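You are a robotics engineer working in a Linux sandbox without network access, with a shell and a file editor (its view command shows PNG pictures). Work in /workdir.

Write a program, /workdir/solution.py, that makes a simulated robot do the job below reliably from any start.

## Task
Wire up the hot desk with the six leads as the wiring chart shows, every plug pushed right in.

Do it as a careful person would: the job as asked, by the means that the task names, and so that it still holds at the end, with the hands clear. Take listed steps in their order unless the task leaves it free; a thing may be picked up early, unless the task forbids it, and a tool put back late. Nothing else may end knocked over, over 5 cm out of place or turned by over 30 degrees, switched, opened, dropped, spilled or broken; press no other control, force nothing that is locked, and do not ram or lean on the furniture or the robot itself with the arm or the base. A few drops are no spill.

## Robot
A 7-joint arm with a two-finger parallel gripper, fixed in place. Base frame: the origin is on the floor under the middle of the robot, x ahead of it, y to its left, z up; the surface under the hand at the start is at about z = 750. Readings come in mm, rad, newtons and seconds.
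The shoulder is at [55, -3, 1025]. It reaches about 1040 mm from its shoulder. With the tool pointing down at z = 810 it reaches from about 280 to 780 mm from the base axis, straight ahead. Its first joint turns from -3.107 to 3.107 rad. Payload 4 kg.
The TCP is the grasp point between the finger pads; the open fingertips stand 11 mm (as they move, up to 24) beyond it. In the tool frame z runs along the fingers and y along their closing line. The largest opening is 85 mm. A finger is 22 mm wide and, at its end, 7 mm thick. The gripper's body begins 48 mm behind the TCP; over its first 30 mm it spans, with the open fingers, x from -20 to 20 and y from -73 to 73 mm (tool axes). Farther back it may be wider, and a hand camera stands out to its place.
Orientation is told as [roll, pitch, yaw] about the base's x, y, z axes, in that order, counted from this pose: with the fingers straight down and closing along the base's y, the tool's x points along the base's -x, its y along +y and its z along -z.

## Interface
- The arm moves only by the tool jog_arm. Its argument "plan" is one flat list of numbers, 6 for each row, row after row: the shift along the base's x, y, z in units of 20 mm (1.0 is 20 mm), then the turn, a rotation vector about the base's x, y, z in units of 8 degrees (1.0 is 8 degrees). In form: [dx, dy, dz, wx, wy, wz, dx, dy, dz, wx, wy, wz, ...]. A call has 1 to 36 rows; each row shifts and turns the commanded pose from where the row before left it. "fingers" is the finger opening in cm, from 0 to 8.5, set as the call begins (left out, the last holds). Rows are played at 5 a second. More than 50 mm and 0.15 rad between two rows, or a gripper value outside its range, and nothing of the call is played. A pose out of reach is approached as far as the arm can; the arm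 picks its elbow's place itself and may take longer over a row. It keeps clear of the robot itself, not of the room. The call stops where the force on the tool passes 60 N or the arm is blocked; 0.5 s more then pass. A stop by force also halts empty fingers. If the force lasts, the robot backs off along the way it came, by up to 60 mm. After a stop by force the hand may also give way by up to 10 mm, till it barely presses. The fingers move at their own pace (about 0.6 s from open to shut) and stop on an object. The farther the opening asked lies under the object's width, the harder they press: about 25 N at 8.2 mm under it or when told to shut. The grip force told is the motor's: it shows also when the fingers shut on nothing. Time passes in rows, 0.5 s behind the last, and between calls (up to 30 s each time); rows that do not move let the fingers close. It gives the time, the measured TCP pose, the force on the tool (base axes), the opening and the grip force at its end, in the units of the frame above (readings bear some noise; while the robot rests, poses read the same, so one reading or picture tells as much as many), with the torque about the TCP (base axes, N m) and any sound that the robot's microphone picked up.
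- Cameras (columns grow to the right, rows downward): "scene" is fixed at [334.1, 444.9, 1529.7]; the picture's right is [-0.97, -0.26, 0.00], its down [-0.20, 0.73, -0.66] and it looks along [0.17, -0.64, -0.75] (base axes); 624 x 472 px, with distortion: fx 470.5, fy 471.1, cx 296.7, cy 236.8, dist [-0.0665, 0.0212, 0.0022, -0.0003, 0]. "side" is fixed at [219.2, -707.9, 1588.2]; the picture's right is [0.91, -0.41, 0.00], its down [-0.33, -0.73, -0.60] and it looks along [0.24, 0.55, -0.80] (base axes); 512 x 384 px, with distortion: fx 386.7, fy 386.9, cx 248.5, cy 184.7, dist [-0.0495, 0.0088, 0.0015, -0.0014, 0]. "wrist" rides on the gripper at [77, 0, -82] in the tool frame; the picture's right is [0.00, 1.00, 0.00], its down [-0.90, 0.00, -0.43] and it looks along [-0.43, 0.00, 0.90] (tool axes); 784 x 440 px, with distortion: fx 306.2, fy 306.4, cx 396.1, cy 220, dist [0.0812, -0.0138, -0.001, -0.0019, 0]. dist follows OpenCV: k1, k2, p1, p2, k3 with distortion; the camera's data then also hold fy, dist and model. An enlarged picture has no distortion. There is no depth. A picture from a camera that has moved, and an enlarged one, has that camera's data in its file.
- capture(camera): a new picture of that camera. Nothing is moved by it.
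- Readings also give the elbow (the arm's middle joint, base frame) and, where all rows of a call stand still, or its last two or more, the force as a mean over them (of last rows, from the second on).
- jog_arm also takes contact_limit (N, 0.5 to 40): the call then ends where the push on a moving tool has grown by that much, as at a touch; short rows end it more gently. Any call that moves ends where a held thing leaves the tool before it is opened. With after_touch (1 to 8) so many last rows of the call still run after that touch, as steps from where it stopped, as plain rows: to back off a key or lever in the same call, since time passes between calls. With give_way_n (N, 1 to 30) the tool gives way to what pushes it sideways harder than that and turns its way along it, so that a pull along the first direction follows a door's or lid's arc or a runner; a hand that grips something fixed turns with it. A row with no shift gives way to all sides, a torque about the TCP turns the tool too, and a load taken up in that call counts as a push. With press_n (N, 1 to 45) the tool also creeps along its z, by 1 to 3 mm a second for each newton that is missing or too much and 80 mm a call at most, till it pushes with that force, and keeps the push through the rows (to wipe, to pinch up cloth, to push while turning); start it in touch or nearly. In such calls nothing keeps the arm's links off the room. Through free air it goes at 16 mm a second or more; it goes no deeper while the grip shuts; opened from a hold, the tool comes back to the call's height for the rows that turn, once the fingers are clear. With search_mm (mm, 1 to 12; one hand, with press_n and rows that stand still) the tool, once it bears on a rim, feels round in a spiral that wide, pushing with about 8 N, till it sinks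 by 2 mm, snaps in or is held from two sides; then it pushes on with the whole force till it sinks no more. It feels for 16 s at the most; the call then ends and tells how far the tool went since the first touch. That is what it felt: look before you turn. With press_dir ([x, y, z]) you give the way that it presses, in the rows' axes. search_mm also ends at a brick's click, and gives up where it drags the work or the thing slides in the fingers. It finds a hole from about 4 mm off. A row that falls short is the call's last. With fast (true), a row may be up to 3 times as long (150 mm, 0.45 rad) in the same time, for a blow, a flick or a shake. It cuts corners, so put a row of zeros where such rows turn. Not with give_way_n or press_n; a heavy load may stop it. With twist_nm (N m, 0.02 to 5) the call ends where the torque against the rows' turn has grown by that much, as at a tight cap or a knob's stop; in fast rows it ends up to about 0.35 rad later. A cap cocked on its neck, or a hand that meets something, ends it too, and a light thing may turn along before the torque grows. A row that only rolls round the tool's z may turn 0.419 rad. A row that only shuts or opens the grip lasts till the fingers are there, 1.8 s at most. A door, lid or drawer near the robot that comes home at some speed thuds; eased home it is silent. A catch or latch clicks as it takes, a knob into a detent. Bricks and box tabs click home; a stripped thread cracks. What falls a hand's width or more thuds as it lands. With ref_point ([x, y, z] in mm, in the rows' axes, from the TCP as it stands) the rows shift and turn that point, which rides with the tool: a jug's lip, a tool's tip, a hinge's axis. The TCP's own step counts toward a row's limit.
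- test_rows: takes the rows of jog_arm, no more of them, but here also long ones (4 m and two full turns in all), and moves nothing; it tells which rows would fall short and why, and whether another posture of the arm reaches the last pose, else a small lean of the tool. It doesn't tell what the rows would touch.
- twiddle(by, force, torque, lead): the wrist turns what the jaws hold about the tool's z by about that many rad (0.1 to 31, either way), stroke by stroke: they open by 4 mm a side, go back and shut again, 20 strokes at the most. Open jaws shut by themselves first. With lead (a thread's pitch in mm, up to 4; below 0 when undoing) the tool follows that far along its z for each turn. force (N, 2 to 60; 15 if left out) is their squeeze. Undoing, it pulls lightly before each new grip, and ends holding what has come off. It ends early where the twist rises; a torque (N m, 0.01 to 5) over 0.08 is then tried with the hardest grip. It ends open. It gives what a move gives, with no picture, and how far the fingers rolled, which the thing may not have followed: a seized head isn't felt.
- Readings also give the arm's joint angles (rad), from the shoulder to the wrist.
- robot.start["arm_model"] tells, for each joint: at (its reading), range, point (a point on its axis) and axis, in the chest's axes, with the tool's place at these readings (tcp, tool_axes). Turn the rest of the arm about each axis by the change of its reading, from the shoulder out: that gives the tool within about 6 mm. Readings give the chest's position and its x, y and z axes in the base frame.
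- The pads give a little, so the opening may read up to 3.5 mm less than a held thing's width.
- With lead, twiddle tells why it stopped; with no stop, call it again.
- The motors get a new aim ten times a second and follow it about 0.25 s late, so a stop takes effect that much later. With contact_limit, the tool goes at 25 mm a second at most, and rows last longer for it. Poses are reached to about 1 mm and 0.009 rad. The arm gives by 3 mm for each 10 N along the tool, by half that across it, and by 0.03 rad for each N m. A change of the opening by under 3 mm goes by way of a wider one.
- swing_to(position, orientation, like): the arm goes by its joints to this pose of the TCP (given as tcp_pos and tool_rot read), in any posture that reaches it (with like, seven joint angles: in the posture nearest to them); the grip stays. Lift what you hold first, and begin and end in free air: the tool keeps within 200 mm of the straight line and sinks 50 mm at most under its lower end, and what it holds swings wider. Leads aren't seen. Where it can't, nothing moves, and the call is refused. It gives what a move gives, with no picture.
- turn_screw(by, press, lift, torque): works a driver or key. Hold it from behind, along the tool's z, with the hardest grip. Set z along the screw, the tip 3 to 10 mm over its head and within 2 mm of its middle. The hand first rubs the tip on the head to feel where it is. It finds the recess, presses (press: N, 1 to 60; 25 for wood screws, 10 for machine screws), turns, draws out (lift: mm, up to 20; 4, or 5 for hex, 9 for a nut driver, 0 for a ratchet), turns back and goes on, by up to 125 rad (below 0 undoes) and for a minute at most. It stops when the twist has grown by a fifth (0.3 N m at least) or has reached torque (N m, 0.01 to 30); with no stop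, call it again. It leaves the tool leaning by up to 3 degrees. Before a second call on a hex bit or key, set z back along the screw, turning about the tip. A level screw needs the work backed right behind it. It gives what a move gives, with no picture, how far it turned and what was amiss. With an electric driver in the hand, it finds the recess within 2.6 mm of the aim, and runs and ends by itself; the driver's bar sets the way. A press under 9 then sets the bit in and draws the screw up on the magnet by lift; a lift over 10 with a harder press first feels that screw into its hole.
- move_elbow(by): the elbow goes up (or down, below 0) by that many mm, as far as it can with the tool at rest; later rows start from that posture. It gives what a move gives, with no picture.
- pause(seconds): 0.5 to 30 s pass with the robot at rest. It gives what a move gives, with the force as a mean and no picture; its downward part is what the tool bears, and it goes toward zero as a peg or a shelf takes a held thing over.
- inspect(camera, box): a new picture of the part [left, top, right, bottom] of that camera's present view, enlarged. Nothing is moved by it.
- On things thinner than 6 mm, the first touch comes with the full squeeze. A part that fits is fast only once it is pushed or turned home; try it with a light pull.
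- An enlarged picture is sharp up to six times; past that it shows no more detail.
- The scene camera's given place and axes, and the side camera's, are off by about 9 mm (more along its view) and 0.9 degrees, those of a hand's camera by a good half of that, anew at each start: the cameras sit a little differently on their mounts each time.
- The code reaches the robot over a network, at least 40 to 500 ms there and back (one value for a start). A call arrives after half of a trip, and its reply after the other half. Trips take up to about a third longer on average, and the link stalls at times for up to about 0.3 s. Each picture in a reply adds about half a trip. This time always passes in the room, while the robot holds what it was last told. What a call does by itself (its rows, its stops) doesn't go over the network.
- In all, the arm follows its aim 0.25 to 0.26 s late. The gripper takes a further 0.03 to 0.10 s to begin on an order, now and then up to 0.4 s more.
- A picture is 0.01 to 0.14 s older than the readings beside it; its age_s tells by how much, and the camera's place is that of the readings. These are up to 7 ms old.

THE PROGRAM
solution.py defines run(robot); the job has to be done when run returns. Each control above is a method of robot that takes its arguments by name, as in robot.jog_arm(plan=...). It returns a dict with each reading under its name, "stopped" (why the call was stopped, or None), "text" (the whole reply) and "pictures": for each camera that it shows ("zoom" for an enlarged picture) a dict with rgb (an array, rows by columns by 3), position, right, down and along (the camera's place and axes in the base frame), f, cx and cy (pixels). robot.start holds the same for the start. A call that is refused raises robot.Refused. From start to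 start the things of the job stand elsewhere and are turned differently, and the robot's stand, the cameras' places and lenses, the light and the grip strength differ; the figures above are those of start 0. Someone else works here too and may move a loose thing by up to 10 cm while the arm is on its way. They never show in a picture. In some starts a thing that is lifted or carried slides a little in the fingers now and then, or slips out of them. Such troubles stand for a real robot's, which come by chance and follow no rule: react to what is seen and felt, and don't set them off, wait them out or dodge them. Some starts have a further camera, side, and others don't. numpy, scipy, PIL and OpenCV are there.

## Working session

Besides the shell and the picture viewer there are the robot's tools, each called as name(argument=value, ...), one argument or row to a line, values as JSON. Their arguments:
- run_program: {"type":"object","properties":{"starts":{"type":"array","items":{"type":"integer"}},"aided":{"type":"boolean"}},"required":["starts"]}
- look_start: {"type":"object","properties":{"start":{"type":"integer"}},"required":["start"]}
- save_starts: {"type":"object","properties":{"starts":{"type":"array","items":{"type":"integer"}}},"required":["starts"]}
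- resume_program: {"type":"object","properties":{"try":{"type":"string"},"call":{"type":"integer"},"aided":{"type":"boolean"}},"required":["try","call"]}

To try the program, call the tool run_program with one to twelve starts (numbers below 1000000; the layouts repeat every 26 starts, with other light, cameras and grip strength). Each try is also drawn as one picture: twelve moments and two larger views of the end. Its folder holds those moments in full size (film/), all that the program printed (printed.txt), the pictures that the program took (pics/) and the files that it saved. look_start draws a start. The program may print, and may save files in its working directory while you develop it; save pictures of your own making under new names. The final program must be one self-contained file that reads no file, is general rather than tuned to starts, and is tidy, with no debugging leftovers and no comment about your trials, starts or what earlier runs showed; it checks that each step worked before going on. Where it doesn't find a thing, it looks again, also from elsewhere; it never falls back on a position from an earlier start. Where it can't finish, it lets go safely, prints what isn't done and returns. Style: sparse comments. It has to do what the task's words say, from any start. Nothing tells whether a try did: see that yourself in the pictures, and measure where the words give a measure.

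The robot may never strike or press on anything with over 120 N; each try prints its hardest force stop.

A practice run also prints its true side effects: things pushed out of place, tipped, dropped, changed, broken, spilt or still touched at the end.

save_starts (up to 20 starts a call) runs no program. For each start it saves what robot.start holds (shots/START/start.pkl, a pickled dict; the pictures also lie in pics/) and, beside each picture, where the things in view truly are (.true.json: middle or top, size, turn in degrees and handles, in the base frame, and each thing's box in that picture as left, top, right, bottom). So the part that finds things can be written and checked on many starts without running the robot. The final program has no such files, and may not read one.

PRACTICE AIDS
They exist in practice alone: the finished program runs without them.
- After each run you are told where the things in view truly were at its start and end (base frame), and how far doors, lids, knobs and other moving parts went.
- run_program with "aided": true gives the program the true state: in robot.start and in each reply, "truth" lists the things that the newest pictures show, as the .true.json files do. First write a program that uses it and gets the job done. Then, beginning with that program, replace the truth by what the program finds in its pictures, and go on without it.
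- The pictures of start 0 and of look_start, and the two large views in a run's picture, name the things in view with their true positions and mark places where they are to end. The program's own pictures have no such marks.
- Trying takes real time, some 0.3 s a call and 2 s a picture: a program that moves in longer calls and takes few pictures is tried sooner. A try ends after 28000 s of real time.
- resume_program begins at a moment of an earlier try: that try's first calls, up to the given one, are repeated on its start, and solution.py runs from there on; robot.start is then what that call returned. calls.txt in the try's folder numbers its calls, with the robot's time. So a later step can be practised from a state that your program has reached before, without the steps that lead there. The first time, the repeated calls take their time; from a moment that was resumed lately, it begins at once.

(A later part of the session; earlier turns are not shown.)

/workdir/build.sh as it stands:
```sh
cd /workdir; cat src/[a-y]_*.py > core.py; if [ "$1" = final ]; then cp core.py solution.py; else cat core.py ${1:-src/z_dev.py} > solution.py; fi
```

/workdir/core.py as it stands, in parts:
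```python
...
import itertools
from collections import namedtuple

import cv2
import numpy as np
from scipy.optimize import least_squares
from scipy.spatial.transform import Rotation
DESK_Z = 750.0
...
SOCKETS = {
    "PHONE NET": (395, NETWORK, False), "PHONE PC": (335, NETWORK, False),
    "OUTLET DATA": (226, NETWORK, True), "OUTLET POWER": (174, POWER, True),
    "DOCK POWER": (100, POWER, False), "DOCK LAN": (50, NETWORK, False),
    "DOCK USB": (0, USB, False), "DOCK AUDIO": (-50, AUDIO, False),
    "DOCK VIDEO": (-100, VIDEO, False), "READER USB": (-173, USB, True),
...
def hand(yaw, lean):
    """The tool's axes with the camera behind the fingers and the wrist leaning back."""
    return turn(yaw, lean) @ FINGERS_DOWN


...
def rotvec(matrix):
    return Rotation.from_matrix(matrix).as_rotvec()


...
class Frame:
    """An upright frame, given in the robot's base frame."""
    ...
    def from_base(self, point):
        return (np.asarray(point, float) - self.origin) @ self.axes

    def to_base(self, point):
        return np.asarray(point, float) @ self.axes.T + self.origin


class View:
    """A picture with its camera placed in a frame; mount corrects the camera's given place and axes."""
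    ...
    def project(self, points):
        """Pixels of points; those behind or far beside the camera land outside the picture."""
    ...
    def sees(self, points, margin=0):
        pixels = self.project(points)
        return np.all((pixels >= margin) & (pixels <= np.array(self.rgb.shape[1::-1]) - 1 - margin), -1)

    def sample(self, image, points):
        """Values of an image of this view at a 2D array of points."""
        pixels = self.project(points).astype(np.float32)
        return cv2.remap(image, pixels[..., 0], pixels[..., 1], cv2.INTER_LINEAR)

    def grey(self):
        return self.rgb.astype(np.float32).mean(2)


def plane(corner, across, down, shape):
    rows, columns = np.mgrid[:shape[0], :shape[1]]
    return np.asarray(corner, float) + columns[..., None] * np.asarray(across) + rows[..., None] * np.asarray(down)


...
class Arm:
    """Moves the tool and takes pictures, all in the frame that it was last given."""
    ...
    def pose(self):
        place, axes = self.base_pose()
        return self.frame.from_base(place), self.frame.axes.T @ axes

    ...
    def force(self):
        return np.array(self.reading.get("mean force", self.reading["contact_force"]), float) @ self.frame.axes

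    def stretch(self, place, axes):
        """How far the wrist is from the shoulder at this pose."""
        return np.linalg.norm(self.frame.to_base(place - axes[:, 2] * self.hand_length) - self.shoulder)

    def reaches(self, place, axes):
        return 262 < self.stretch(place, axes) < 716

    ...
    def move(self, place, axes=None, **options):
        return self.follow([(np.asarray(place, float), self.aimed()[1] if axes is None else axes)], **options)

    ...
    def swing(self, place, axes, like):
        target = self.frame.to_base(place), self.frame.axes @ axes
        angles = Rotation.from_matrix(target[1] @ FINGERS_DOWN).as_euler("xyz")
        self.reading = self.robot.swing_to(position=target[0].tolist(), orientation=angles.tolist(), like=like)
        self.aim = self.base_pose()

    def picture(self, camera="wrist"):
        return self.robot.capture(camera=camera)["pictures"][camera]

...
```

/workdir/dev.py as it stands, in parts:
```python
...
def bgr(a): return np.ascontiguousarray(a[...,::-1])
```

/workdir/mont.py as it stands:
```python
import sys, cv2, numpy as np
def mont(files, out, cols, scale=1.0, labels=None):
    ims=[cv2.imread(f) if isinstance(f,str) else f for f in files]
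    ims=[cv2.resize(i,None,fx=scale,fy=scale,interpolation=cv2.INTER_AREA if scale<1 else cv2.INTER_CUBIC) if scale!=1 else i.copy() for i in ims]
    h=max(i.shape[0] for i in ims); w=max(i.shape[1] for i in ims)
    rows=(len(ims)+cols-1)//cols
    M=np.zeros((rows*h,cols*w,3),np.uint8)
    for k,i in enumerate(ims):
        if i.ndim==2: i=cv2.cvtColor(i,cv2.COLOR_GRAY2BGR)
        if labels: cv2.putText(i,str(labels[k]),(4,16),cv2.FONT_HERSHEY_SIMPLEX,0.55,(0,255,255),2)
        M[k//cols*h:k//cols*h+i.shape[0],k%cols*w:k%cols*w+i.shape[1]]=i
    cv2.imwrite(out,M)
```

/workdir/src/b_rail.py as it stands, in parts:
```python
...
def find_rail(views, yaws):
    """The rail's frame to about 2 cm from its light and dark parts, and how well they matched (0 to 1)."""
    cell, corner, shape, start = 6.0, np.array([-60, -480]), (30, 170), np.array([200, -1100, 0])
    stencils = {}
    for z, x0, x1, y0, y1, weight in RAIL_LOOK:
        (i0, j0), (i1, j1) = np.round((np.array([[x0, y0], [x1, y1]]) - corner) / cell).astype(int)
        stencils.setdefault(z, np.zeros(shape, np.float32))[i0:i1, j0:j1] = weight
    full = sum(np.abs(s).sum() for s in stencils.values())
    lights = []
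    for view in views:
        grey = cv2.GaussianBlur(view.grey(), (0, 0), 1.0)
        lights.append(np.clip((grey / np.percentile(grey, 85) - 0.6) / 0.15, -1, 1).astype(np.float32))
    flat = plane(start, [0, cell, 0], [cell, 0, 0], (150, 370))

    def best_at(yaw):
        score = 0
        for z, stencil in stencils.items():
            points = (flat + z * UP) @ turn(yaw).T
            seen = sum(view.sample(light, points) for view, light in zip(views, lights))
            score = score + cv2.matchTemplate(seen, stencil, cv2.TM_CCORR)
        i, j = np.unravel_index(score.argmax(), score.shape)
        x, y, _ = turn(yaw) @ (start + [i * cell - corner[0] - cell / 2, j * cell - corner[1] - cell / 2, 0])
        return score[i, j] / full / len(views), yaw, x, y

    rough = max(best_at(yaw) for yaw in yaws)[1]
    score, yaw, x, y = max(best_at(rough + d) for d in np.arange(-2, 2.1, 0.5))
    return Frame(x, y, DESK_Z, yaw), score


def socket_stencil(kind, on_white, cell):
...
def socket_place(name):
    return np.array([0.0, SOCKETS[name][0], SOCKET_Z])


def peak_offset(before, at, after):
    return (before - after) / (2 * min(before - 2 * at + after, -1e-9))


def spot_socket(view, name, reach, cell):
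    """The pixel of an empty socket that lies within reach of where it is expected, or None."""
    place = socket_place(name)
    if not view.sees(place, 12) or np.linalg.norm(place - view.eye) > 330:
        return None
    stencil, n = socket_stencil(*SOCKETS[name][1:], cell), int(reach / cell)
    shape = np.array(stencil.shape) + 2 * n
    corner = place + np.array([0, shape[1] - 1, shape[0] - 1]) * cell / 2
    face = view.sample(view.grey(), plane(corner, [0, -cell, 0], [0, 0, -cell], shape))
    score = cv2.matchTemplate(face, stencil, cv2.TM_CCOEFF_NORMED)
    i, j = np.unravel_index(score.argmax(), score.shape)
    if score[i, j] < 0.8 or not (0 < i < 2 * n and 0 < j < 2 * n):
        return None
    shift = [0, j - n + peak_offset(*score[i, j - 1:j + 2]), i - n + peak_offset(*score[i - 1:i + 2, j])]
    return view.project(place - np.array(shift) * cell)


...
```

View /workdir/v/cal2.png

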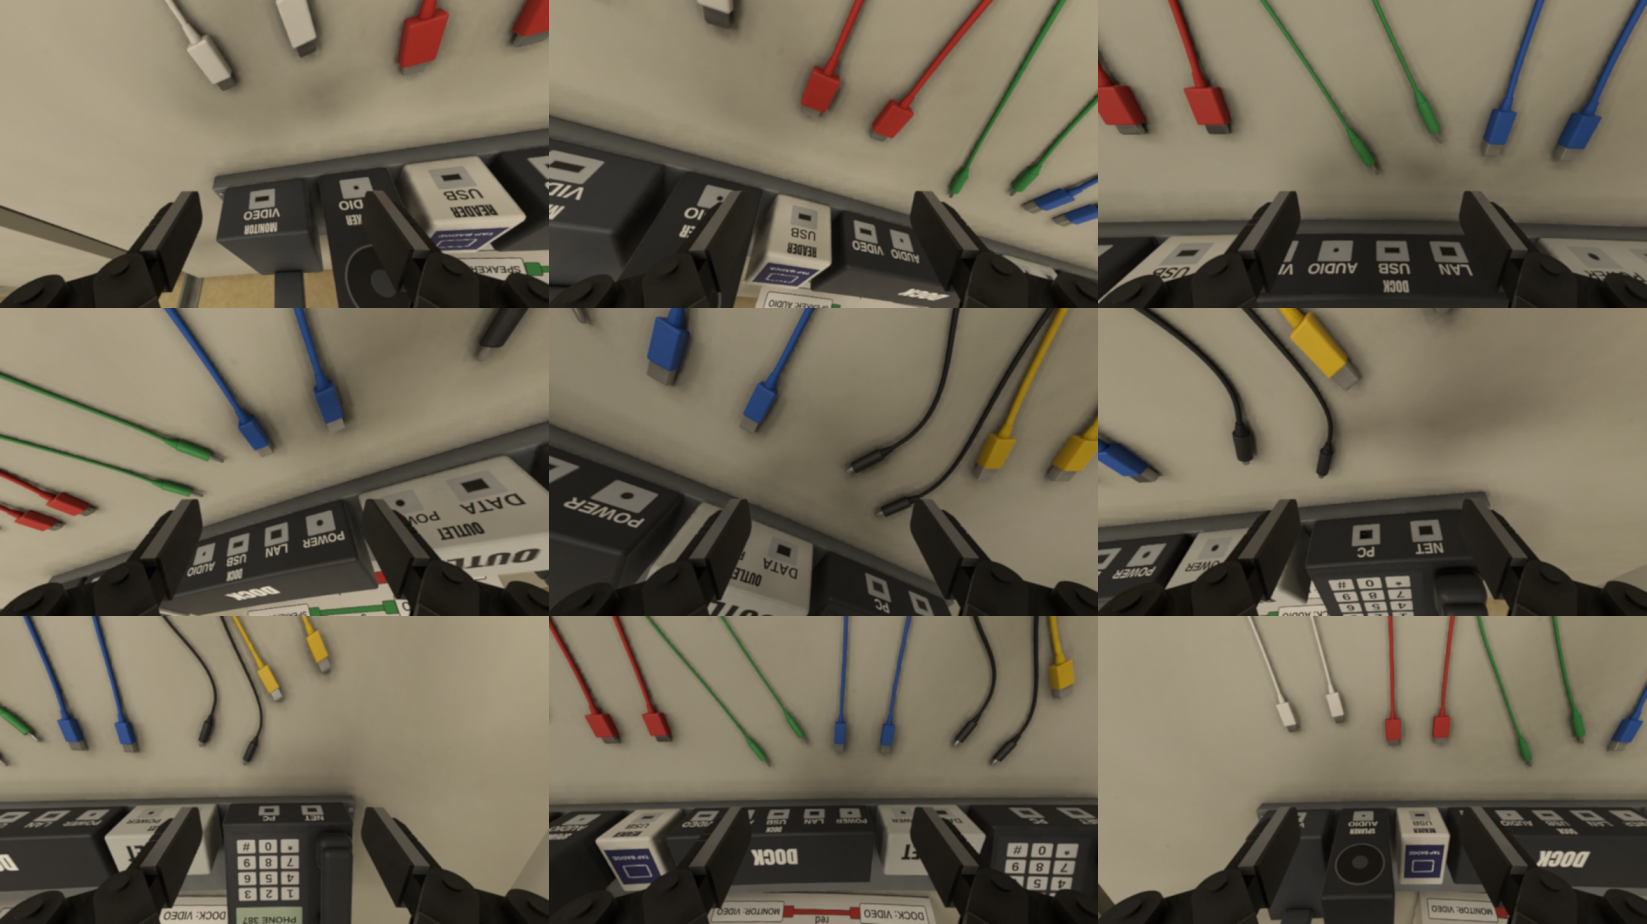

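```bash
cd /workdir && cat t_rail.py; python3 - <<'E'
import json
d=json.load(open('shots/2/pics/000_scene.true.json')) if __import__('os').path.exists('shots/2/pics/000_scene.true.json') else None
import glob; print(glob.glob('shots/2/**',recursive=True))
print(json.dumps(d)[:3500])
E
```

```text
from core import *
import pickle,time
np.set_printoptions(precision=1,suppress=True,linewidth=200)
for i in range(32):
    s=pickle.load(open(f'shots/{i}/start.pkl','rb')); P=s['pictures']
    out=[]
    t=time.time()
    for cams in (['scene'],['wrist'],['side']):
        f,sc=find_rail([View(P[c],Frame()) for c in cams])
        out.append(f'{f.origin[0]:5.0f} {f.origin[1]:5.0f} {f.yaw:5.1f} {sc:.2f}')
        if cams==['scene']: b=f.from_base([0,0,0])
    print(i,' | '.join(out),b[:2],np.array(P['wrist']['position'])-s['tcp_pos'],round(time.time()-t,1))
['shots/2/', 'shots/2/start.pkl', 'shots/2/pics', 'shots/2/pics/000_wrist.true.json', 'shots/2/pics/000_scene.png', 'shots/2/pics/000_side.true.json', 'shots/2/pics/000_wrist.json', 'shots/2/pics/000_scene.json', 'shots/2/pics/000_scene.true.json', 'shots/2/pics/000_wrist.png', 'shots/2/pics/000_side.json', 'shots/2/pics/000_side.png']
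{"time_s": 0.0, "things": [{"name": "black lead", "centre": [180.0, 461.0, 752.0], "corners": [[225.0, 571.0, 756.0], [216.0, 568.0, 754.0], [135.0, 391.0, 752.0], [168.0, 373.0, 752.0]], "top_z": 756.0, "box": [198, 321, 312, 368]}, {"name": "black plug", "centre": [245.0, 577.0, 756.0], "size": [12.0, 12.0, 48.0], "yaw": -71.0, "tilt": 90, "foot_top_z": [750.0, 762.0], "box": [188, 317, 199, 337]}, {"name": "black plug", "centre": [266.0, 517.0, 756.0], "size": [12.0, 12.0, 48.0], "yaw": -71.0, "tilt": 90, "foot_top_z": [750.0, 762.0], "box": [220, 304, 232, 323]}, {"name": "blue lead", "centre": [268.0, 339.0, 753.0], "corners": [[323.0, 431.0, 756.0], [194.0, 303.0, 752.0], [225.0, 268.0, 752.0], [365.0, 383.0, 756.0]], "top_z": 756.0, "box": [266, 264, 359, 329]}, {"name": "blue plug", "centre": [340.0, 447.0, 756.0], "size": [14.0, 12.0, 51.0], "yaw": -48.0, "tilt": 90, "foot_top_z": [750.0, 762.0], "box": [247, 270, 268, 285]}, {"name": "blue plug", "centre": [383.0, 399.0, 756.0], "size": [14.0, 12.0, 51.0], "yaw": -48.0, "tilt": 90, "foot_top_z": [750.0, 762.0], "box": [267, 252, 287, 267]}, {"name": "yellow lead", "centre": [96.0, 422.0, 753.0], "corners": [[154.0, 512.0, 756.0], [93.0, 529.0, 756.0], [52.0, 352.0, 752.0], [97.0, 339.0, 752.0]], "top_z": 756.0, "box": [226, 362, 343, 410]}, {"name": "yellow plug", "centre": [99.0, 552.0, 756.0], "size": [14.0, 12.0, 51.0], "yaw": -16.0, "tilt": 90, "foot_top_z": [750.0, 762.0], "box": [195, 390, 226, 403]}, {"name": "yellow plug", "centre": [161.0, 535.0, 756.0], "size": [14.0, 12.0, 51.0], "yaw": -16.0, "tilt": 90, "foot_top_z": [750.0, 762.0], "box": [204, 356, 234, 368]}, {"name": "white lead", "centre": [571.0, -15.0, 752.0], "corners": [[655.0, 52.0, 755.0], [602.0, 88.0, 755.0], [508.0, -70.0, 752.0], [547.0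, -93.0, 752.0]], "top_z": 755.0, "box": [388, 167, 466, 199]}, {"name": "white plug", "centre": [615.0, 106.0, 755.0], "size": [16.0, 10.0, 47.0], "yaw": -34.0, "tilt": 90, "foot_top_z": [750.0, 760.0], "box": [370, 174, 388, 182]}, {"name": "white plug", "centre": [667.0, 69.0, 755.0], "size": [16.0, 10.0, 47.0], "yaw": -34.0, "tilt": 90, "foot_top_z": [750.0, 760.0], "box": [377, 161, 395, 168]}, {"name": "green lead", "centre": [419.0, 222.0, 752.0], "corners": [[475.0, 314.0, 755.0], [413.0, 330.0, 755.0], [377.0, 152.0, 752.0], [423.0, 140.0, 752.0]], "top_z": 755.0, "box": [308, 225, 395, 251]}, {"name": "green plug", "centre": [419.0, 353.0, 755.0], "size": [10.0, 10.0, 52.0], "yaw": -14.0, "tilt": 90, "foot_top_z": [750.0, 760.0], "box": [284, 243, 308, 248]}, {"name": "green plug", "centre": [481.0, 337.0, 755.0], "size": [10.0, 10.0, 52.0], "yaw": -14.0, "tilt": 90, "foot_top_z": [750.0, 760.0], "box": [287, 223, 310, 228]}, {"name": "red lead", "centre": [477.0, 112.0, 753.0], "corners": [[570.0, 165.0, 756.0], [523.0, 209.0, 756.0], [406.0, 70.0, 752.0], [440.0, 38.0, 752.0]], "top_z": 756.0, "box": [349, 191, 432, 235]}]}
```

```bash
cd /workdir && python3 - <<'E'
s=open('src/b_rail.py').read()
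a=s.index('def spot_socket'); 
new='''def socket_match(view, name, reach, cell):
    """How much the front looks like this empty socket, up to reach from where it is expected."""
    place = socket_place(name)
    if not view.sees(place, 12) or np.linalg.norm(place - view.eye) > 330:
        return None
    stencil = socket_stencil(*SOCKETS[name][1:], cell)
    shape = np.array(stencil.shape) + 2 * int(reach / cell)
    corner = place + np.array([0, shape[1] - 1, shape[0] - 1]) * cell / 2
    face = view.sample(view.grey, plane(corner, [0, -cell, 0], [0, 0, -cell], shape))
    return cv2.matchTemplate(face, stencil, cv2.TM_CCOEFF_NORMED)


def spot_socket(view, name, reach, cell):
    """The pixel of an empty socket that lies within reach of where it is expected, or None."""
    score, n = socket_match(view, name, reach, cell), int(reach / cell)
    if score is None:
        return None
    i, j = np.unravel_index(score.argmax(), score.shape)
    if score[i, j] < 0.8 or not (0 < i < 2 * n and 0 < j < 2 * n):
        return None
    shift = [0, j - n + peak_offset(*score[i, j - 1:j + 2]), i - n + peak_offset(*score[i - 1:i + 2, j])]
    return view.project(socket_place(name) - np.array(shift) * cell)


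def match_socket_row(pictures, frame, reach=60):
    """The frame shifted to where the whole row of sockets fits the pictures best."""
    found = []
    for ahead in range(-50, 51, 10):
        shifted = Frame(*frame.to_base([ahead, 0, 0]), frame.yaw)
        votes = np.zeros(2 * reach + 1)
        for view, name in itertools.product([View(picture, shifted) for picture in pictures], SOCKETS):
            score = socket_match(view, name, reach, 1.0)
            if score is not None:
                along = np.clip(score[reach - 14:reach + 15].max(0) - 0.6, 0, 1)
                votes += gaussian_filter1d(maximum_filter1d(along, 11), 4)
        found.append((votes.max(), ahead, reach - votes.argmax()))
    _, ahead, left = max(found)
    return Frame(*frame.to_base([ahead, left, 0]), frame.yaw)


def calibrate(pictures, frame):
    """Fits the rail's frame and the hand camera's mounting to the sockets in several pictures.

    Returns both, and how many sightings agree with them."""
    frame = match_socket_row(pictures, frame)
    state, agreeing = np.r_[np.zeros(6), frame.origin, frame.yaw], 0

    def views_of(state):
        return [View(picture, Frame(*state[6:]), state[:6]) for picture in pictures]

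    def misses(state):
        views = views_of(state)
        return np.array([(views[k].project(place) - pixel) / views[k].focal * np.linalg.norm(place - views[k].eye)
                         for k, place, pixel in seen])

    def residuals(state):
        return np.r_[misses(state).ravel(), state[:3] / 30, state[3:6] / 0.05, (state[8] - DESK_Z) * ZW]

    for reach, cell, slack in ((22, 0.8, 3.0), (14, 0.6, 1.5), (6, 0.4, 0.5), (2, 0.25, 0.3)):
        seen = [(k, socket_place(name), spot_socket(view, name, reach, cell))
                for k, view in enumerate(views_of(state)) for name in SOCKETS]
        seen = [sighting for sighting in seen if sighting[2] is not None]
        if len(seen) < 8:
            return frame, np.zeros(6), 0
        state = least_squares(residuals, state, loss="soft_l1", f_scale=slack, x_scale="jac").x
        agreeing = int(np.sum(np.linalg.norm(misses(state), axis=1) < 0.7))
    DBG.update(seen=seen, miss=misses(state))
    return Frame(*state[6:]), state[:6], agreeing
ZW=0.1
DBG={}
'''
open('src/b_rail.py','w').write((s[:a]+new).replace('view.grey()','view.grey'))
h=open('src/a_head.py').read()
h=h.replace('''    def grey(self):
        return self.rgb''','''    @cached_property
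    def grey(self):
        return self.rgb''').replace('from collections import namedtuple\n','from collections import namedtuple\nfrom functools import cached_property\n').replace('from scipy.optimize','from scipy.ndimage import gaussian_filter1d, maximum_filter1d\nfrom scipy.optimize')
open('src/a_head.py','w').write(h)
E
bash build.sh; cat > t2.py <<'E'
import core
from core import *
import pickle,time
np.set_printoptions(precision=2,suppress=True,linewidth=200)
for s in (2,5,6,8):
    L=pickle.load(open(f'runs/011_start{s}/log.pkl','rb'))
    st=pickle.load(open(f'shots/{s}/start.pkl','rb'))
    f,_=find_rail([View(st['pictures']['scene'],Frame())],np.arange(-75,76,3.))
    for zw in (0.1,3):
        core.ZW=zw
        t=time.time()
        f1=match_socket_row(L['cal'],f)
        f2,m,n=calibrate(L['cal'],f)
        print(s,zw,f2.from_base(f.origin),f2.from_base(f1.origin),f2.origin,round(f2.yaw,2),m[:3],np.degrees(m[3:]),n,len(DBG['seen']),np.sqrt((DBG['miss']**2).mean()).round(2),round(time.time()-t,1))
E
python3 t2.py
```

```text
2 0.1 [  3.88 -15.05   0.96] [-6.39  0.77  0.96] [517.04 411.78 749.04] 45.03 [-2.42  3.97  2.43] [0.1  0.32 0.02] 22 22 0.14 7.3
2 3 [  3.86 -15.26   0.02] [-6.41  0.57  0.02] [516.91 411.94 749.98] 45.02 [-2.22  4.45  1.72] [0.07 0.31 0.03] 22 22 0.16 7.8
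5 0.1 [20.58  3.82  0.33] [ 0.8  -2.87  0.33] [ 340.85 -517.62  749.67] -45.0 [ 3.87 -2.44 -2.33] [ 0.01 -0.22  0.07] 22 22 0.16 8.6
5 3 [20.56  3.76  0.01] [ 0.78 -2.94  0.01] [ 340.91 -517.59  749.99] -45.0 [ 3.92 -2.25 -2.56] [-0.   -0.22  0.07] 22 22 0.17 6.7
6 0.1 [-21.8   -9.37   1.56] [-2.07  1.16  1.56] [ 556.45 -275.75  748.44] -0.02 [-3.63 -4.85 -1.61] [-0.2   0.61  0.28] 21 21 0.1 6.4
6 3 [-21.83  -9.59   0.02] [-2.1   0.94  0.02] [ 556.48 -275.53  749.98] -0.03 [-3.14 -4.04 -2.72] [-0.24  0.56  0.33] 21 21 0.14 6.0
8 0.1 [-12.56  18.09   1.72] [-2.99  0.85  1.72] [ 606.34 -224.72  748.28] -0.05 [ 0.61 -0.63  9.51] [-0.1  -0.43 -0.3 ] 20 20 0.12 5.9
8 3 [-12.67  17.94   0.03] [-3.11  0.69  0.03] [ 606.45 -224.57  749.97] -0.05 [1.05 0.31 8.4 ] [-0.16 -0.49 -0.24] 20 20 0.17 6.0
```

```bash
cd /workdir && cat > t3.py <<'E'
from dev import *
ims=[];lab=[]
for r in ('007','008','010'):
    L=pickle.load(open(f'runs/{r}_start0/log.pkl','rb'))
    print(r,len(L))
    for k,e in enumerate(L):
        if 'zoom' in e[3]:
            p=e[3]['zoom']; print(k,np.round(e[0],1),np.round(np.degrees(e[1]),1),e[2],p['rgb'].shape,round(p['f']))
            ims.append(bgr(p['rgb'])); lab.append(f'{r}:{k}')
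print(len(ims))
mont(ims[:24],'v/z.png',6,0.4,lab)
E
python3 t3.py | head -70
```

```text
007 15
0 [545.  148.2 776.4] [  0.  -14.9 -28.9] 14.6 (443, 784, 3) 1042
2 [547.6 111.  813.2] [ -0.1 -15.   -0.1] 14.6 (443, 784, 3) 1042
3 [572.4 109.5 813.6] [ -0.1 -15.   -0.1] 14.6 (443, 784, 3) 1042
4 [587.4 110.3 812.6] [ -0.1 -14.4  -0.1] 14.6 (443, 784, 3) 1042
5 [587.3 110.3 812.7] [ -0.1 -14.4  -0.1] 30.4 (443, 784, 3) 1042
8 [562.2  58.9 776.3] [  0.2 -15.   -5. ] 14.3 (443, 784, 3) 1042
10 [ 547.2 -172.7  814.4] [  0.1 -15.   -0.1] 14.3 (443, 784, 3) 1042
11 [ 571.3 -174.6  813.5] [  0.  -15.   -0.1] 14.3 (443, 784, 3) 1042
12 [ 587.8 -174.7  812.6] [  0.  -14.4  -0.3] 14.3 (443, 784, 3) 1042
13 [ 587.9 -174.6  812.6] [  0.  -14.4  -0.3] 30.6 (443, 784, 3) 1042
008 32
1 [ 464.8 -477.7  776.6] [ -0.1 -15.   -3.1] 16.0 (443, 784, 3) 1042
2 [ 547.2 -397.9  814.2] [ -0.2 -15.    0.2] 16.0 (443, 784, 3) 1042
3 [ 578.7 -397.6  813.8] [ -0.1 -15.1   0.2] 16.0 (443, 784, 3) 1042
4 [ 579.7 -397.2  814.4] [  0.2 -15.   -0.2] 16.0 (443, 784, 3) 1042
5 [ 579.4 -399.2  814.4] [  0.1 -14.6  -0.1] 16.0 (443, 784, 3) 1042
6 [ 579.  -397.1  814.1] [ -0.2 -15.3   0. ] 16.0 (443, 784, 3) 1042
7 [ 579.2 -398.9  812.6] [ -0.1 -15.   -0.1] 16.0 (443, 784, 3) 1042
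8 [ 578.8 -396.9  815.1] [ -0.1 -14.9   0.4] 16.0 (443, 784, 3) 1042
9 [ 580.5 -397.9  814.3] [  0.  -15.4  -0.2] 16.0 (443, 784, 3) 1042
10 [ 588.1 -398.1  814. ] [  0.5 -14.2  -0.3] 16.0 (443, 784, 3) 1042
13 [ 525.5 -219.   776.2] [  0.2 -14.5 -15.1] 9.9 (443, 784, 3) 1042
14 [ 547.1 -274.9  812. ] [  0.2 -14.7   0.1] 9.9 (443, 784, 3) 1042
15 [ 574.6 -275.   812. ] [  0.3 -14.5  -0.1] 9.9 (443, 784, 3) 1042
16 [ 573.  -278.1  813. ] [ -0.1 -15.1   0. ] 9.9 (443, 784, 3) 1042
17 [ 573.3 -271.7  814.7] [ -0.1 -14.9  -0.1] 9.9 (443, 784, 3) 1042
18 [ 573.1 -274.   815.3] [  0.1 -15.    0.3] 9.9 (443, 784, 3) 1042
19 [ 573.1 -274.5  816.8] [  0.2 -14.8  -0.2] 9.9 (443, 784, 3) 1042
20 [ 586.9 -275.2  812.3] [  0.1 -14.4  -0.3] 9.9 (443, 784, 3) 1042
23 [486.4  24.2 775.9] [ -0.1 -10.4 -32.1] 11.7 (443, 784, 3) 1042
24 [549.6 -51.9 812.5] [  0.  -10.3  -0.4] 11.7 (443, 784, 3) 1042
25 [580.2 -50.8 812.1] [ -0.1 -10.3  -0.1] 11.7 (443, 784, 3) 1042
26 [579.7 -50.9 812.2] [  0.  -10.3   0.1] 11.7 (443, 784, 3) 1042
27 [579.8 -50.9 813.4] [-0.2 -9.4  0. ] 11.7 (443, 784, 3) 1042
28 [579.4 -50.8 816.1] [  0.1 -10.1   0. ] 11.7 (443, 784, 3) 1042
29 [579.6 -50.  810.4] [  0.2 -10.1   0. ] 11.7 (443, 784, 3) 1042
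30 [588.9 -51.  812.7] [ 0.2 -9.3  0. ] 11.7 (443, 784, 3) 1042
010 30
1 [ 516.1 -353.2  777.1] [ -0.1 -14.9 -11.9] 20.4 (443, 784, 3) 1042
2 [ 560.1 -325.4  813.2] [  0.5 -11.7  -0.2] 20.4 (443, 784, 3) 1042
3 [ 561.6 -325.5  817.2] [ 0.9 -6.8 -0.1] 20.4 (443, 784, 3) 1042
4 [ 559.8 -317.5  811.7] [ 5.1 -6.8 -0.6] 20.4 (443, 784, 3) 1042
5 [ 557.9 -319.9  819.5] [ 0.1 -9.  -0.1] 20.4 (443, 784, 3) 1042
6 [ 565.6 -324.5  811.3] [ -0.1 -21.2   0. ] 20.4 (443, 784, 3) 1042
7 [ 553.7 -327.7  813.5] [  8.  -15.5  -2.3] 20.4 (443, 784, 3) 1042
8 [ 561.3 -324.3  819.9] [-0.3 -3.8  0.1] 20.4 (443, 784, 3) 1042
9 [ 563.3 -324.3  808. ] [ -0.3 -27.8   0.1] 20.4 (443, 784, 3) 1042
11 [ 526.2 -220.4  776.8] [ -0.1 -16.  -14.7] 9.6 (443, 784, 3) 1042
12 [ 561.9 -275.   813.5] [ -0.8 -12.    0.1] 9.6 (443, 784, 3) 1042
13 [ 563.2 -274.   814.3] [-1.  -9.4 -0.2] 9.6 (443, 784, 3) 1042
14 [ 559.  -274.3  815.5] [-0.3 -6.2  0.3] 9.6 (443, 784, 3) 1042
15 [ 560.3 -274.6  817.5] [-0.3 -9.5  0.1] 9.6 (443, 784, 3) 1042
16 [ 546.5 -274.2  811.1] [  0.3 -21.4   0.2] 9.6 (443, 784, 3) 1042
17 [ 548.1 -277.5  815.5] [  8.2 -15.3  -2. ] 9.6 (443, 784, 3) 1042
18 [ 553.6 -274.6  822.4] [-0.3 -3.5  0.4] 9.6 (443, 784, 3) 1042
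19 [ 565.9 -274.8  808.9] [ -0.2 -27.8   0.4] 9.6 (443, 784, 3) 1042
21 [514.3  93.2 776.8] [ -0.1 -15.6 -28.9] 14.3 (443, 784, 3) 1042
22 [560.2 109.7 814.2] [ -0.2 -13.    0.5] 14.3 (443, 784, 3) 1042
23 [556.2 111.1 815.4] [ -0.6 -10.2   0.3] 14.3 (443, 784, 3) 1042
24 [558.5 110.2 817.7] [-0.3 -5.   0.8] 14.3 (443, 784, 3) 1042
25 [554.6 110.2 816.9] [-0.3 -9.9 -0.2] 14.3 (443, 784, 3) 1042
26 [566.3 111.1 810.1] [ -0.2 -22.1  -0.1] 14.3 (443, 784, 3) 1042
27 [549.7 107.8 812.9] [  8.6 -15.1  -2.3] 14.3 (443, 784, 3) 1042
28 [558.1 110.  820.6] [-0.1 -3.4  0.3] 14.3 (443, 784, 3) 1042
29 [550.3 110.3 807.2] [  0.  -28.   -0.1] 14.3 (443, 784, 3) 1042
63
```

View /workdir/v/z.png

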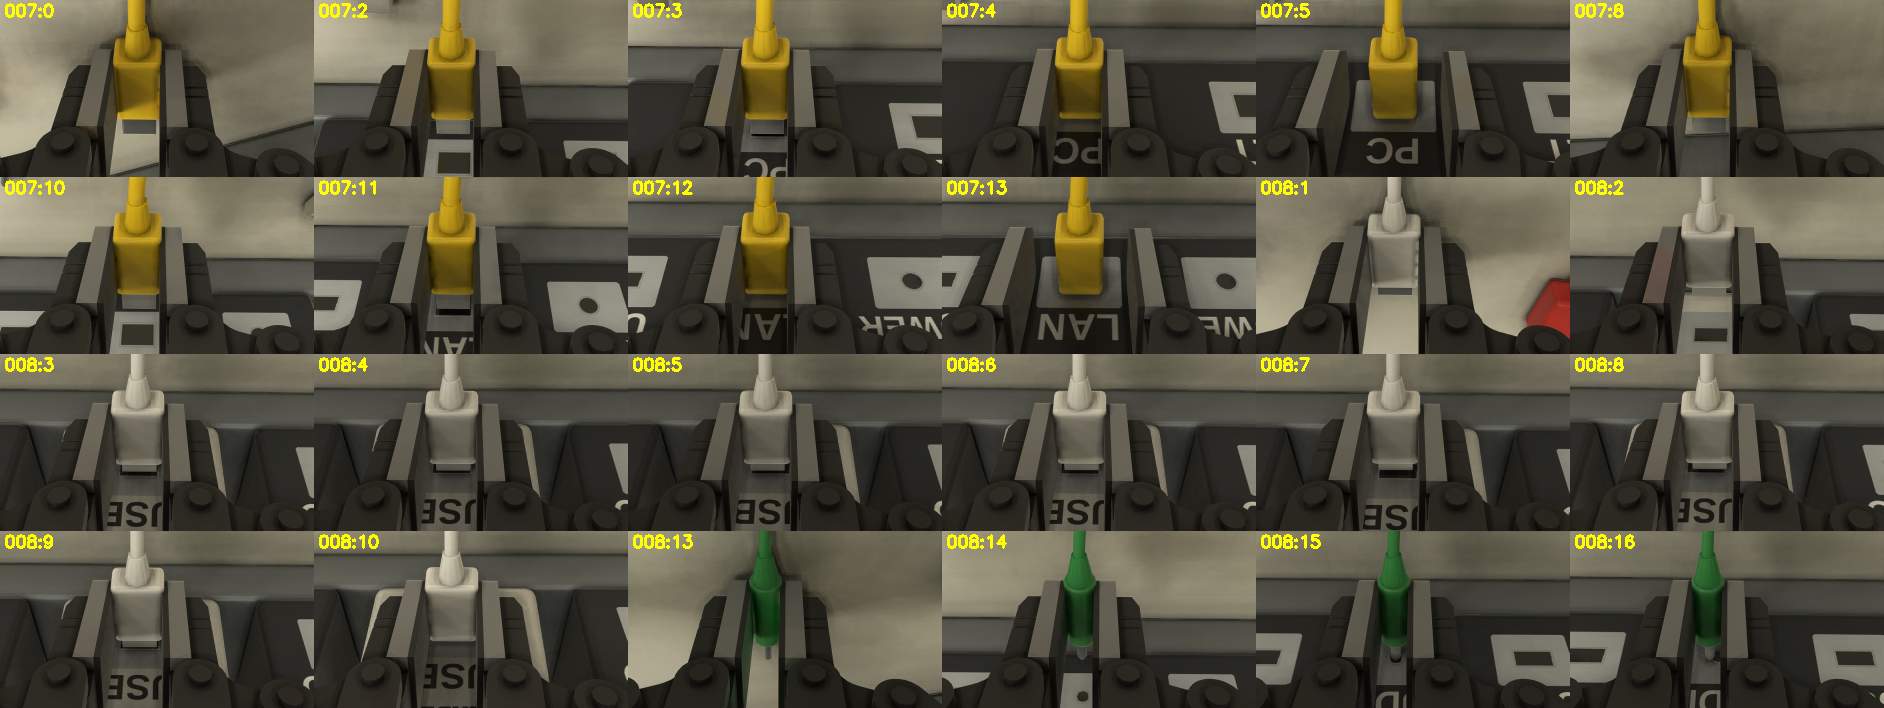

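```bash
cd /workdir && cat > t4.py <<'E'
from core import *
import pickle,json
np.set_printoptions(precision=0,suppress=True,linewidth=200)
class R: pass
out={}
for i in range(32):
    s=pickle.load(open(f'shots/{i}/start.pkl','rb')); r=R(); r.start=s
    a=Arm(r); a.frame,sc=find_rail([View(s['pictures']['scene'],Frame())],np.arange(-75,76,3.))
    out[i]=(*a.frame.origin,a.frame.yaw)
    T=json.load(open(f'shots/{i}/pics/000_scene.true.json'))['things']
    pl={}
    for t in T:
        if t['name'].endswith('plug'): pl.setdefault(t['name'][:3],[]).append(a.frame.from_base(t['centre'])[:2])
    print(i,round(a.frame.yaw),a.frame.from_base(a.shoulder)[:2],[round(a.stretch(np.array([-20,-350,62.]),hand(0,l))) for l in (25,35,45)],round(a.stretch(np.array([-200,a.frame.from_base(a.shoulder)[1],26.]),hand(0,10))),' '.join(f'{k}{np.mean(v,0)}' for k,v in sorted(pl.items(),key=lambda kv:-kv[1][0][1])))
print(a.hand_length)
pickle.dump(out,open('rough.pkl','wb'))
E
python3 t4.py
```

```text
0 0 [-549.  207.] [688, 660, 638] 301 yel[-70. 331.] bla[-131.  208.] blu[-68.  98.] gre[-78. -39.] whi[-133. -296.]
1 2 [-539.  226.] [698, 671, 650] 291 yel[-154.  359.] bla[-160.  201.] blu[-100.   79.] gre[-55. -82.] whi[ -78. -356.]
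2 46 [-621.   54.] [624, 587, 557] 372 yel[-178.  385.] bla[-88. 297.] blu[-104.  135.] gre[-98.  17.] whi[-151. -299.]
3 0 [-562.  279.] [755, 728, 707] 313 yel[-64. 350.] bla[-173.  242.] blu[-112.  100.] gre[-135.   -5.] whi[ -90. -286.]
4 46 [-608.   66.] [622, 586, 556] 359 yel[-197.  314.] bla[-47. 246.] blu[-134.   61.] gre[-92. -90.] whi[-113. -299.]
5 -43 [-582.  180.] [687, 656, 632] 333 yel[-42. 404.] bla[-77. 279.] blu[-70.  58.] gre[-157.    9.] whi[-187. -324.]
6 2 [-463.  301.] [725, 704, 689] 217 yel[-98. 353.] bla[-143.  219.] blu[-59. 135.] gre[-67. -15.] whi[-100. -344.]
7 0 [-553.  203.] [688, 659, 636] 304 yel[-58. 414.] bla[-81. 238.] blu[-148.  129.] gre[-46. -46.] whi[ -95. -285.]
8 -2 [-543.  189.] [670, 642, 619] 295 yel[-206.  331.] bla[-32. 199.] gre[-56.  34.] blu[-148.  -38.] whi[-167. -250.]
9 0 [-525.  139.] [619, 590, 566] 277 yel[-238.  322.] bla[-152.  193.] blu[-123.   68.] gre[-146.  -80.] whi[-208. -334.]
10 -1 [-528.  181.] [655, 627, 604] 280 yel[-72. 430.] bla[-65. 178.] blu[-37.  69.] gre[-18. -36.] whi[-153. -302.]
11 0 [-562.  114.] [624, 591, 566] 314 yel[-154.  346.] bla[-80. 217.] blu[-134.  112.] gre[-93. -18.] whi[ -58. -376.]
12 45 [-614.  175.] [703, 671, 645] 365 yel[-194.  345.] bla[-35. 255.] blu[-118.   93.] gre[-84. -34.] whi[-121. -315.]
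13 44 [-633.   54.] [633, 596, 565] 384 yel[-80. 397.] bla[-106.  107.] blu[-136.  -25.] gre[-53. -75.] whi[-209. -312.]
14 0 [-535.  149.] [634, 604, 581] 287 yel[-179.  343.] bla[-68. 258.] blu[-48. 105.] gre[-93. -14.] whi[-128. -295.]
15 0 [-499.  164.] [624, 597, 576] 251 yel[-197.  312.] bla[-158.  190.] blu[-150.   54.] gre[-108.  -73.] whi[ -72. -315.]
16 1 [-476.  204.] [646, 621, 603] 230 yel[-153.  381.] bla[-165.  160.] blu[-33.  93.] gre[-100.  -51.] whi[-153. -274.]
17 -46 [-495.  122.] [588, 559, 537] 247 yel[-49. 235.] bla[-123.  195.] blu[-67.  85.] gre[-44. -34.] whi[-121. -364.]
18 0 [-557.   41.] [568, 533, 504] 308 yel[-169.  322.] bla[-69. 219.] blu[-105.   86.] gre[-72. -55.] whi[ -69. -373.]
19 45 [-577.  180.] [684, 654, 629] 328 yel[-123.  394.] bla[-163.  198.] blu[-95. 110.] gre[-10. -67.] whi[ -50. -287.]
20 45 [-593.   89.] [627, 592, 564] 343 yel[-54. 394.] bla[-11. 126.] blu[-92.  64.] gre[-63. -47.] whi[-112. -269.]
21 0 [-480.  122.] [579, 552, 530] 233 yel[-76. 388.] bla[-74. 217.] blu[-126.   70.] gre[-84. -54.] whi[-128. -318.]
22 46 [-612.   47.] [612, 575, 545] 363 yel[-104.  346.] bla[-28. 299.] blu[-90. 141.] gre[-74. -47.] whi[-146. -267.]
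23 46 [-601.   80.] [626, 591, 562] 351 yel[-16. 382.] bla[-37. 178.] gre[-69.  -9.] blu[-152.  -38.] whi[ -52. -321.]
24 46 [-608.  126.] [663, 630, 602] 358 yel[-189.  356.] bla[-191.  192.] blu[-63.  45.] gre[-72. -75.] whi[-120. -314.]
25 44 [-633.   54.] [633, 596, 565] 384 yel[-84. 321.] bla[-59. 172.] blu[-155.   81.] gre[-76.  -2.] whi[ -71. -335.]
26 0 [-531.  217.] [686, 659, 638] 283 yel[-50. 333.] bla[-114.  211.] blu[-52. 100.] gre[-65. -37.] whi[-124. -292.]
27 1 [-561.  247.] [728, 701, 679] 313 yel[-173.  381.] bla[-177.  223.] blu[-117.  102.] gre[-70. -59.] whi[ -91. -334.]
28 46 [-612.   35.] [604, 567, 536] 363 yel[-172.  367.] bla[-82. 279.] blu[-98. 117.] gre[-92.  -1.] whi[-145. -317.]
29 0 [-578.  282.] [766, 739, 717] 329 yel[-82. 352.] bla[-192.  244.] blu[-132.  102.] gre[-156.   -3.] whi[-112. -284.]
30 44 [-553.   43.] [566, 531, 503] 304 yel[-150.  306.] bla[  2. 243.] blu[-78.  55.] gre[-31. -94.] whi[ -45. -304.]
31 -45 [-567.  164.] [665, 634, 610] 318 yel[-33. 406.] bla[-64. 280.] blu[-50.  60.] gre[-134.    7.] whi[-153. -326.]
309.50008077543373
```

```bash
cd /workdir && python3 - <<'E'
s=open('src/b_rail.py').read()
s=s.replace('(state[8] - DESK_Z) * ZW]','(state[8] - DESK_Z) * 1.5]').replace('''    DBG.update(seen=seen, miss=misses(state))
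''','').replace('''ZW=0.1
DBG={}
''','')
open('src/b_rail.py','w').write(s)
E
cat > src/z_common.py <<'E'


import pickle
np.set_printoptions(precision=1, suppress=True, linewidth=200)
def setup(robot):
    arm = Arm(robot)
    arm.frame, score = find_rail([View(robot.start["pictures"]["scene"], Frame())], np.arange(-75, 76, 3.0))
    place, axes = np.array([-200, 20, 270.]), hand(0, 10)
    x, y, _ = arm.frame.to_base(place) - arm.shoulder
    bearing = np.arctan2(y, x)
    like = [float(v) for v in (bearing + 0.3, 0.4, 0.45, 1.7, 2.65, -1.0, 0.4 - bearing + np.radians(arm.frame.yaw))]
    arm.swing(place, axes, like)
    pics = []
    for x, y, z, yaw, lean in ((-110, 380, 85, -10, 22), (-100, 230, 90, 30, 5), (-110, 130, 85, -30, 20), (-90, 0, 95, 0, 0), (-110, -150, 85, 25, 25), (-110, -260, 90, -25, 25)):
        while not arm.reaches(np.array([x, y, z]), hand(yaw, lean)) and y < 0: y += 10
        ok = arm.move([x, y, z], hand(yaw, lean), rest=3)
        if not ok: print("stopped", arm.reading["stopped"])
        pics.append(arm.picture())
    arm.frame, arm.mount, n = calibrate(pics, arm.frame)
    print("cal", arm.frame.origin.round(2), round(arm.frame.yaw,3), arm.mount[:3].round(1), np.degrees(arm.mount[3:]).round(2), n)
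    return arm, pics
E
cat > /tmp/tail.py <<'E'
def run(robot):
    arm, pics = setup(robot)
    print(arm.frame.from_base(arm.shoulder))
    arm.move([-110, -250, 100], hand(0, 40))
    for y in (-320, -330, -340, -350, -360, -370):
        p, A = np.array([-40, y, 70.]), hand(0, 40)
        ok = arm.move(p, A, rest=3)
        q, B = arm.pose()
        print(y, round(arm.stretch(p, A)), round(arm.stretch(q, B)), q - p, np.degrees(rotvec(B @ A.T)), arm.reading["stopped"], np.round(arm.reading["joint angles"], 2).tolist())
    arm.move([-110, -250, 120], hand(0, 20))
    arm.move([-60, 500, 120], hand(0, 20), fingers=20)
    for lean in (35, 42, 50, 60):
        arm.move([-20, 520, 80], hand(0, lean), rest=2)
        ok = arm.move([-20, 520, 15], step=3, contact_limit=4)
        th = np.radians(lean)
        print(lean, arm.pose()[0], "tip", round(11 * np.sin(th) + 23.7 * np.cos(th), 1), arm.reading["stopped"], arm.reading["torque"], arm.force())
        if lean == 50: robot.capture(camera="scene")
E
cat src/z_common.py /tmp/tail.py > /tmp/t.py; bash build.sh /tmp/t.py
```

```text
(no output)
```

run_program(
  starts=[29],
)

```text
start 29: the program ran to its end; ended at 81 s after 31 calls; force stops 0; side effects: none; picture: runs/012_start29/film.png
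truly, at the start (base frame, mm): black lead middle [333.0, 15.0, 752.0]; black plug middle [458.0, -14.0, 756.0], turned -117.0 degrees; black plug middle [429.0, -71.0, 756.0], turned -117.0 degrees; blue lead middle [378.0, -194.0, 753.0]; blue plug middle [501.0, -153.0, 756.0], turned -86.0 degrees; blue plug middle [506.0, -217.0, 756.0], turned -86.0 degrees; yellow lead middle [430.0, 89.0, 753.0]; yellow plug middle [560.0, 96.0, 756.0], turned -101.0 degrees; yellow plug middle [547.0, 33.0, 756.0], turned -101.0 degrees; white lead middle [422.0, -645.0, 752.0]; white plug middle [504.0, -546.0, 755.0], turned -54.0 degrees; white plug middle [541.0, -597.0, 755.0], turned -54.0 degrees; green lead middle [353.0, -303.0, 752.0]; green plug middle [476.0, -258.0, 755.0], turned -84.0 degrees; green plug middle [483.0, -322.0, 755.0], turned -84.0 degrees; red lead middle [360.0, -439.0, 753.0]
truly, at the end (base frame, mm): black lead middle [333.0, 15.0, 752.0]; black plug middle [458.0, -14.0, 756.0], turned -117.0 degrees; black plug middle [429.0, -71.0, 756.0], turned -117.0 degrees; blue lead middle [378.0, -194.0, 753.0]; blue plug middle [501.0, -153.0, 756.0], turned -86.0 degrees; blue plug middle [506.0, -217.0, 756.0], turned -86.0 degrees; yellow lead middle [430.0, 89.0, 753.0]; yellow plug middle [560.0, 96.0, 756.0], turned -101.0 degrees; yellow plug middle [547.0, 33.0, 756.0], turned -101.0 degrees; white lead middle [422.0, -645.0, 752.0]; white plug middle [504.0, -546.0, 755.0], turned -54.0 degrees; white plug middle [541.0, -597.0, 755.0], turned -54.0 degrees; green lead middle [353.0, -303.0, 752.0]; green plug middle [476.0, -258.0, 755.0], turned -84.0 degrees; green plug middle [483.0, -322.0, 755.0], turned -84.0 degrees;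 red lead middle [360.0, -439.0, 753.0]
cal [ 606.2 -274.9  749.9] -0.002 [ 2.7 -0.2  4.3] [-0.   0.3 -0.5] 20
[-549.   270.1  275. ]
-320 667 669 [ 0.5 -0.2 -0.9] [0.1 0.2 0.1] None [-1.05, 1.16, 0.13, 0.85, 2.23, -0.98, 1.56]
-330 676 677 [-0.  -0.2 -1. ] [0.1 0.2 0.1] None [-1.06, 1.19, 0.14, 0.79, 2.23, -1.01, 1.54]
-340 685 686 [-0.2 -0.6 -0.8] [0.1 0.2 0.1] None [-1.06, 1.22, 0.15, 0.72, 2.24, -1.04, 1.51]
-350 694 695 [-0.5 -0.4 -0.9] [0.1 0.2 0.1] None [-1.07, 1.25, 0.16, 0.65, 2.24, -1.08, 1.48]
-360 703 704 [ 0.1 -0.4 -0.9] [0.1 0.2 0.1] None [-1.08, 1.29, 0.17, 0.56, 2.25, -1.12, 1.44]
-370 712 713 [-0.8 -0.6 -0.4] [0.1 0.2 0.1] None [-1.09, 1.33, 0.18, 0.46, 2.26, -1.16, 1.4]
35 [-20.9 520.   26.2] tip 25.7 stopped in row 20: the force on the tool changed by as much as was asked; the commanded pose now lies on the row's line, as far along as the tool got [-0.02, 0.02, 0.0] [-0.9  0.3  0.7]
42 [-20.6 520.   25.5] tip 25.0 stopped in row 20: the force on the tool changed by as much as was asked; the commanded pose now lies on the row's line, as far along as the tool got [-0.05, 0.02, 0.0] [-1.5 -0.8  0.5]
50 [-19.8 519.7  24.1] tip 23.7 stopped in row 21: the force on the tool changed by as much as was asked; the commanded pose now lies on the row's line, as far along as the tool got [-0.05, 0.05, -0.02] [-0.6 -0.7  0.7]
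60 [-19.3 520.   33.1] tip 21.4 stopped in row 18: the force on the tool changed by as much as was asked; the commanded pose now lies on the row's line, as far along as the tool got [-0.01, 0.03, 0.0] [ 0.2 -0.3  0.5]
```

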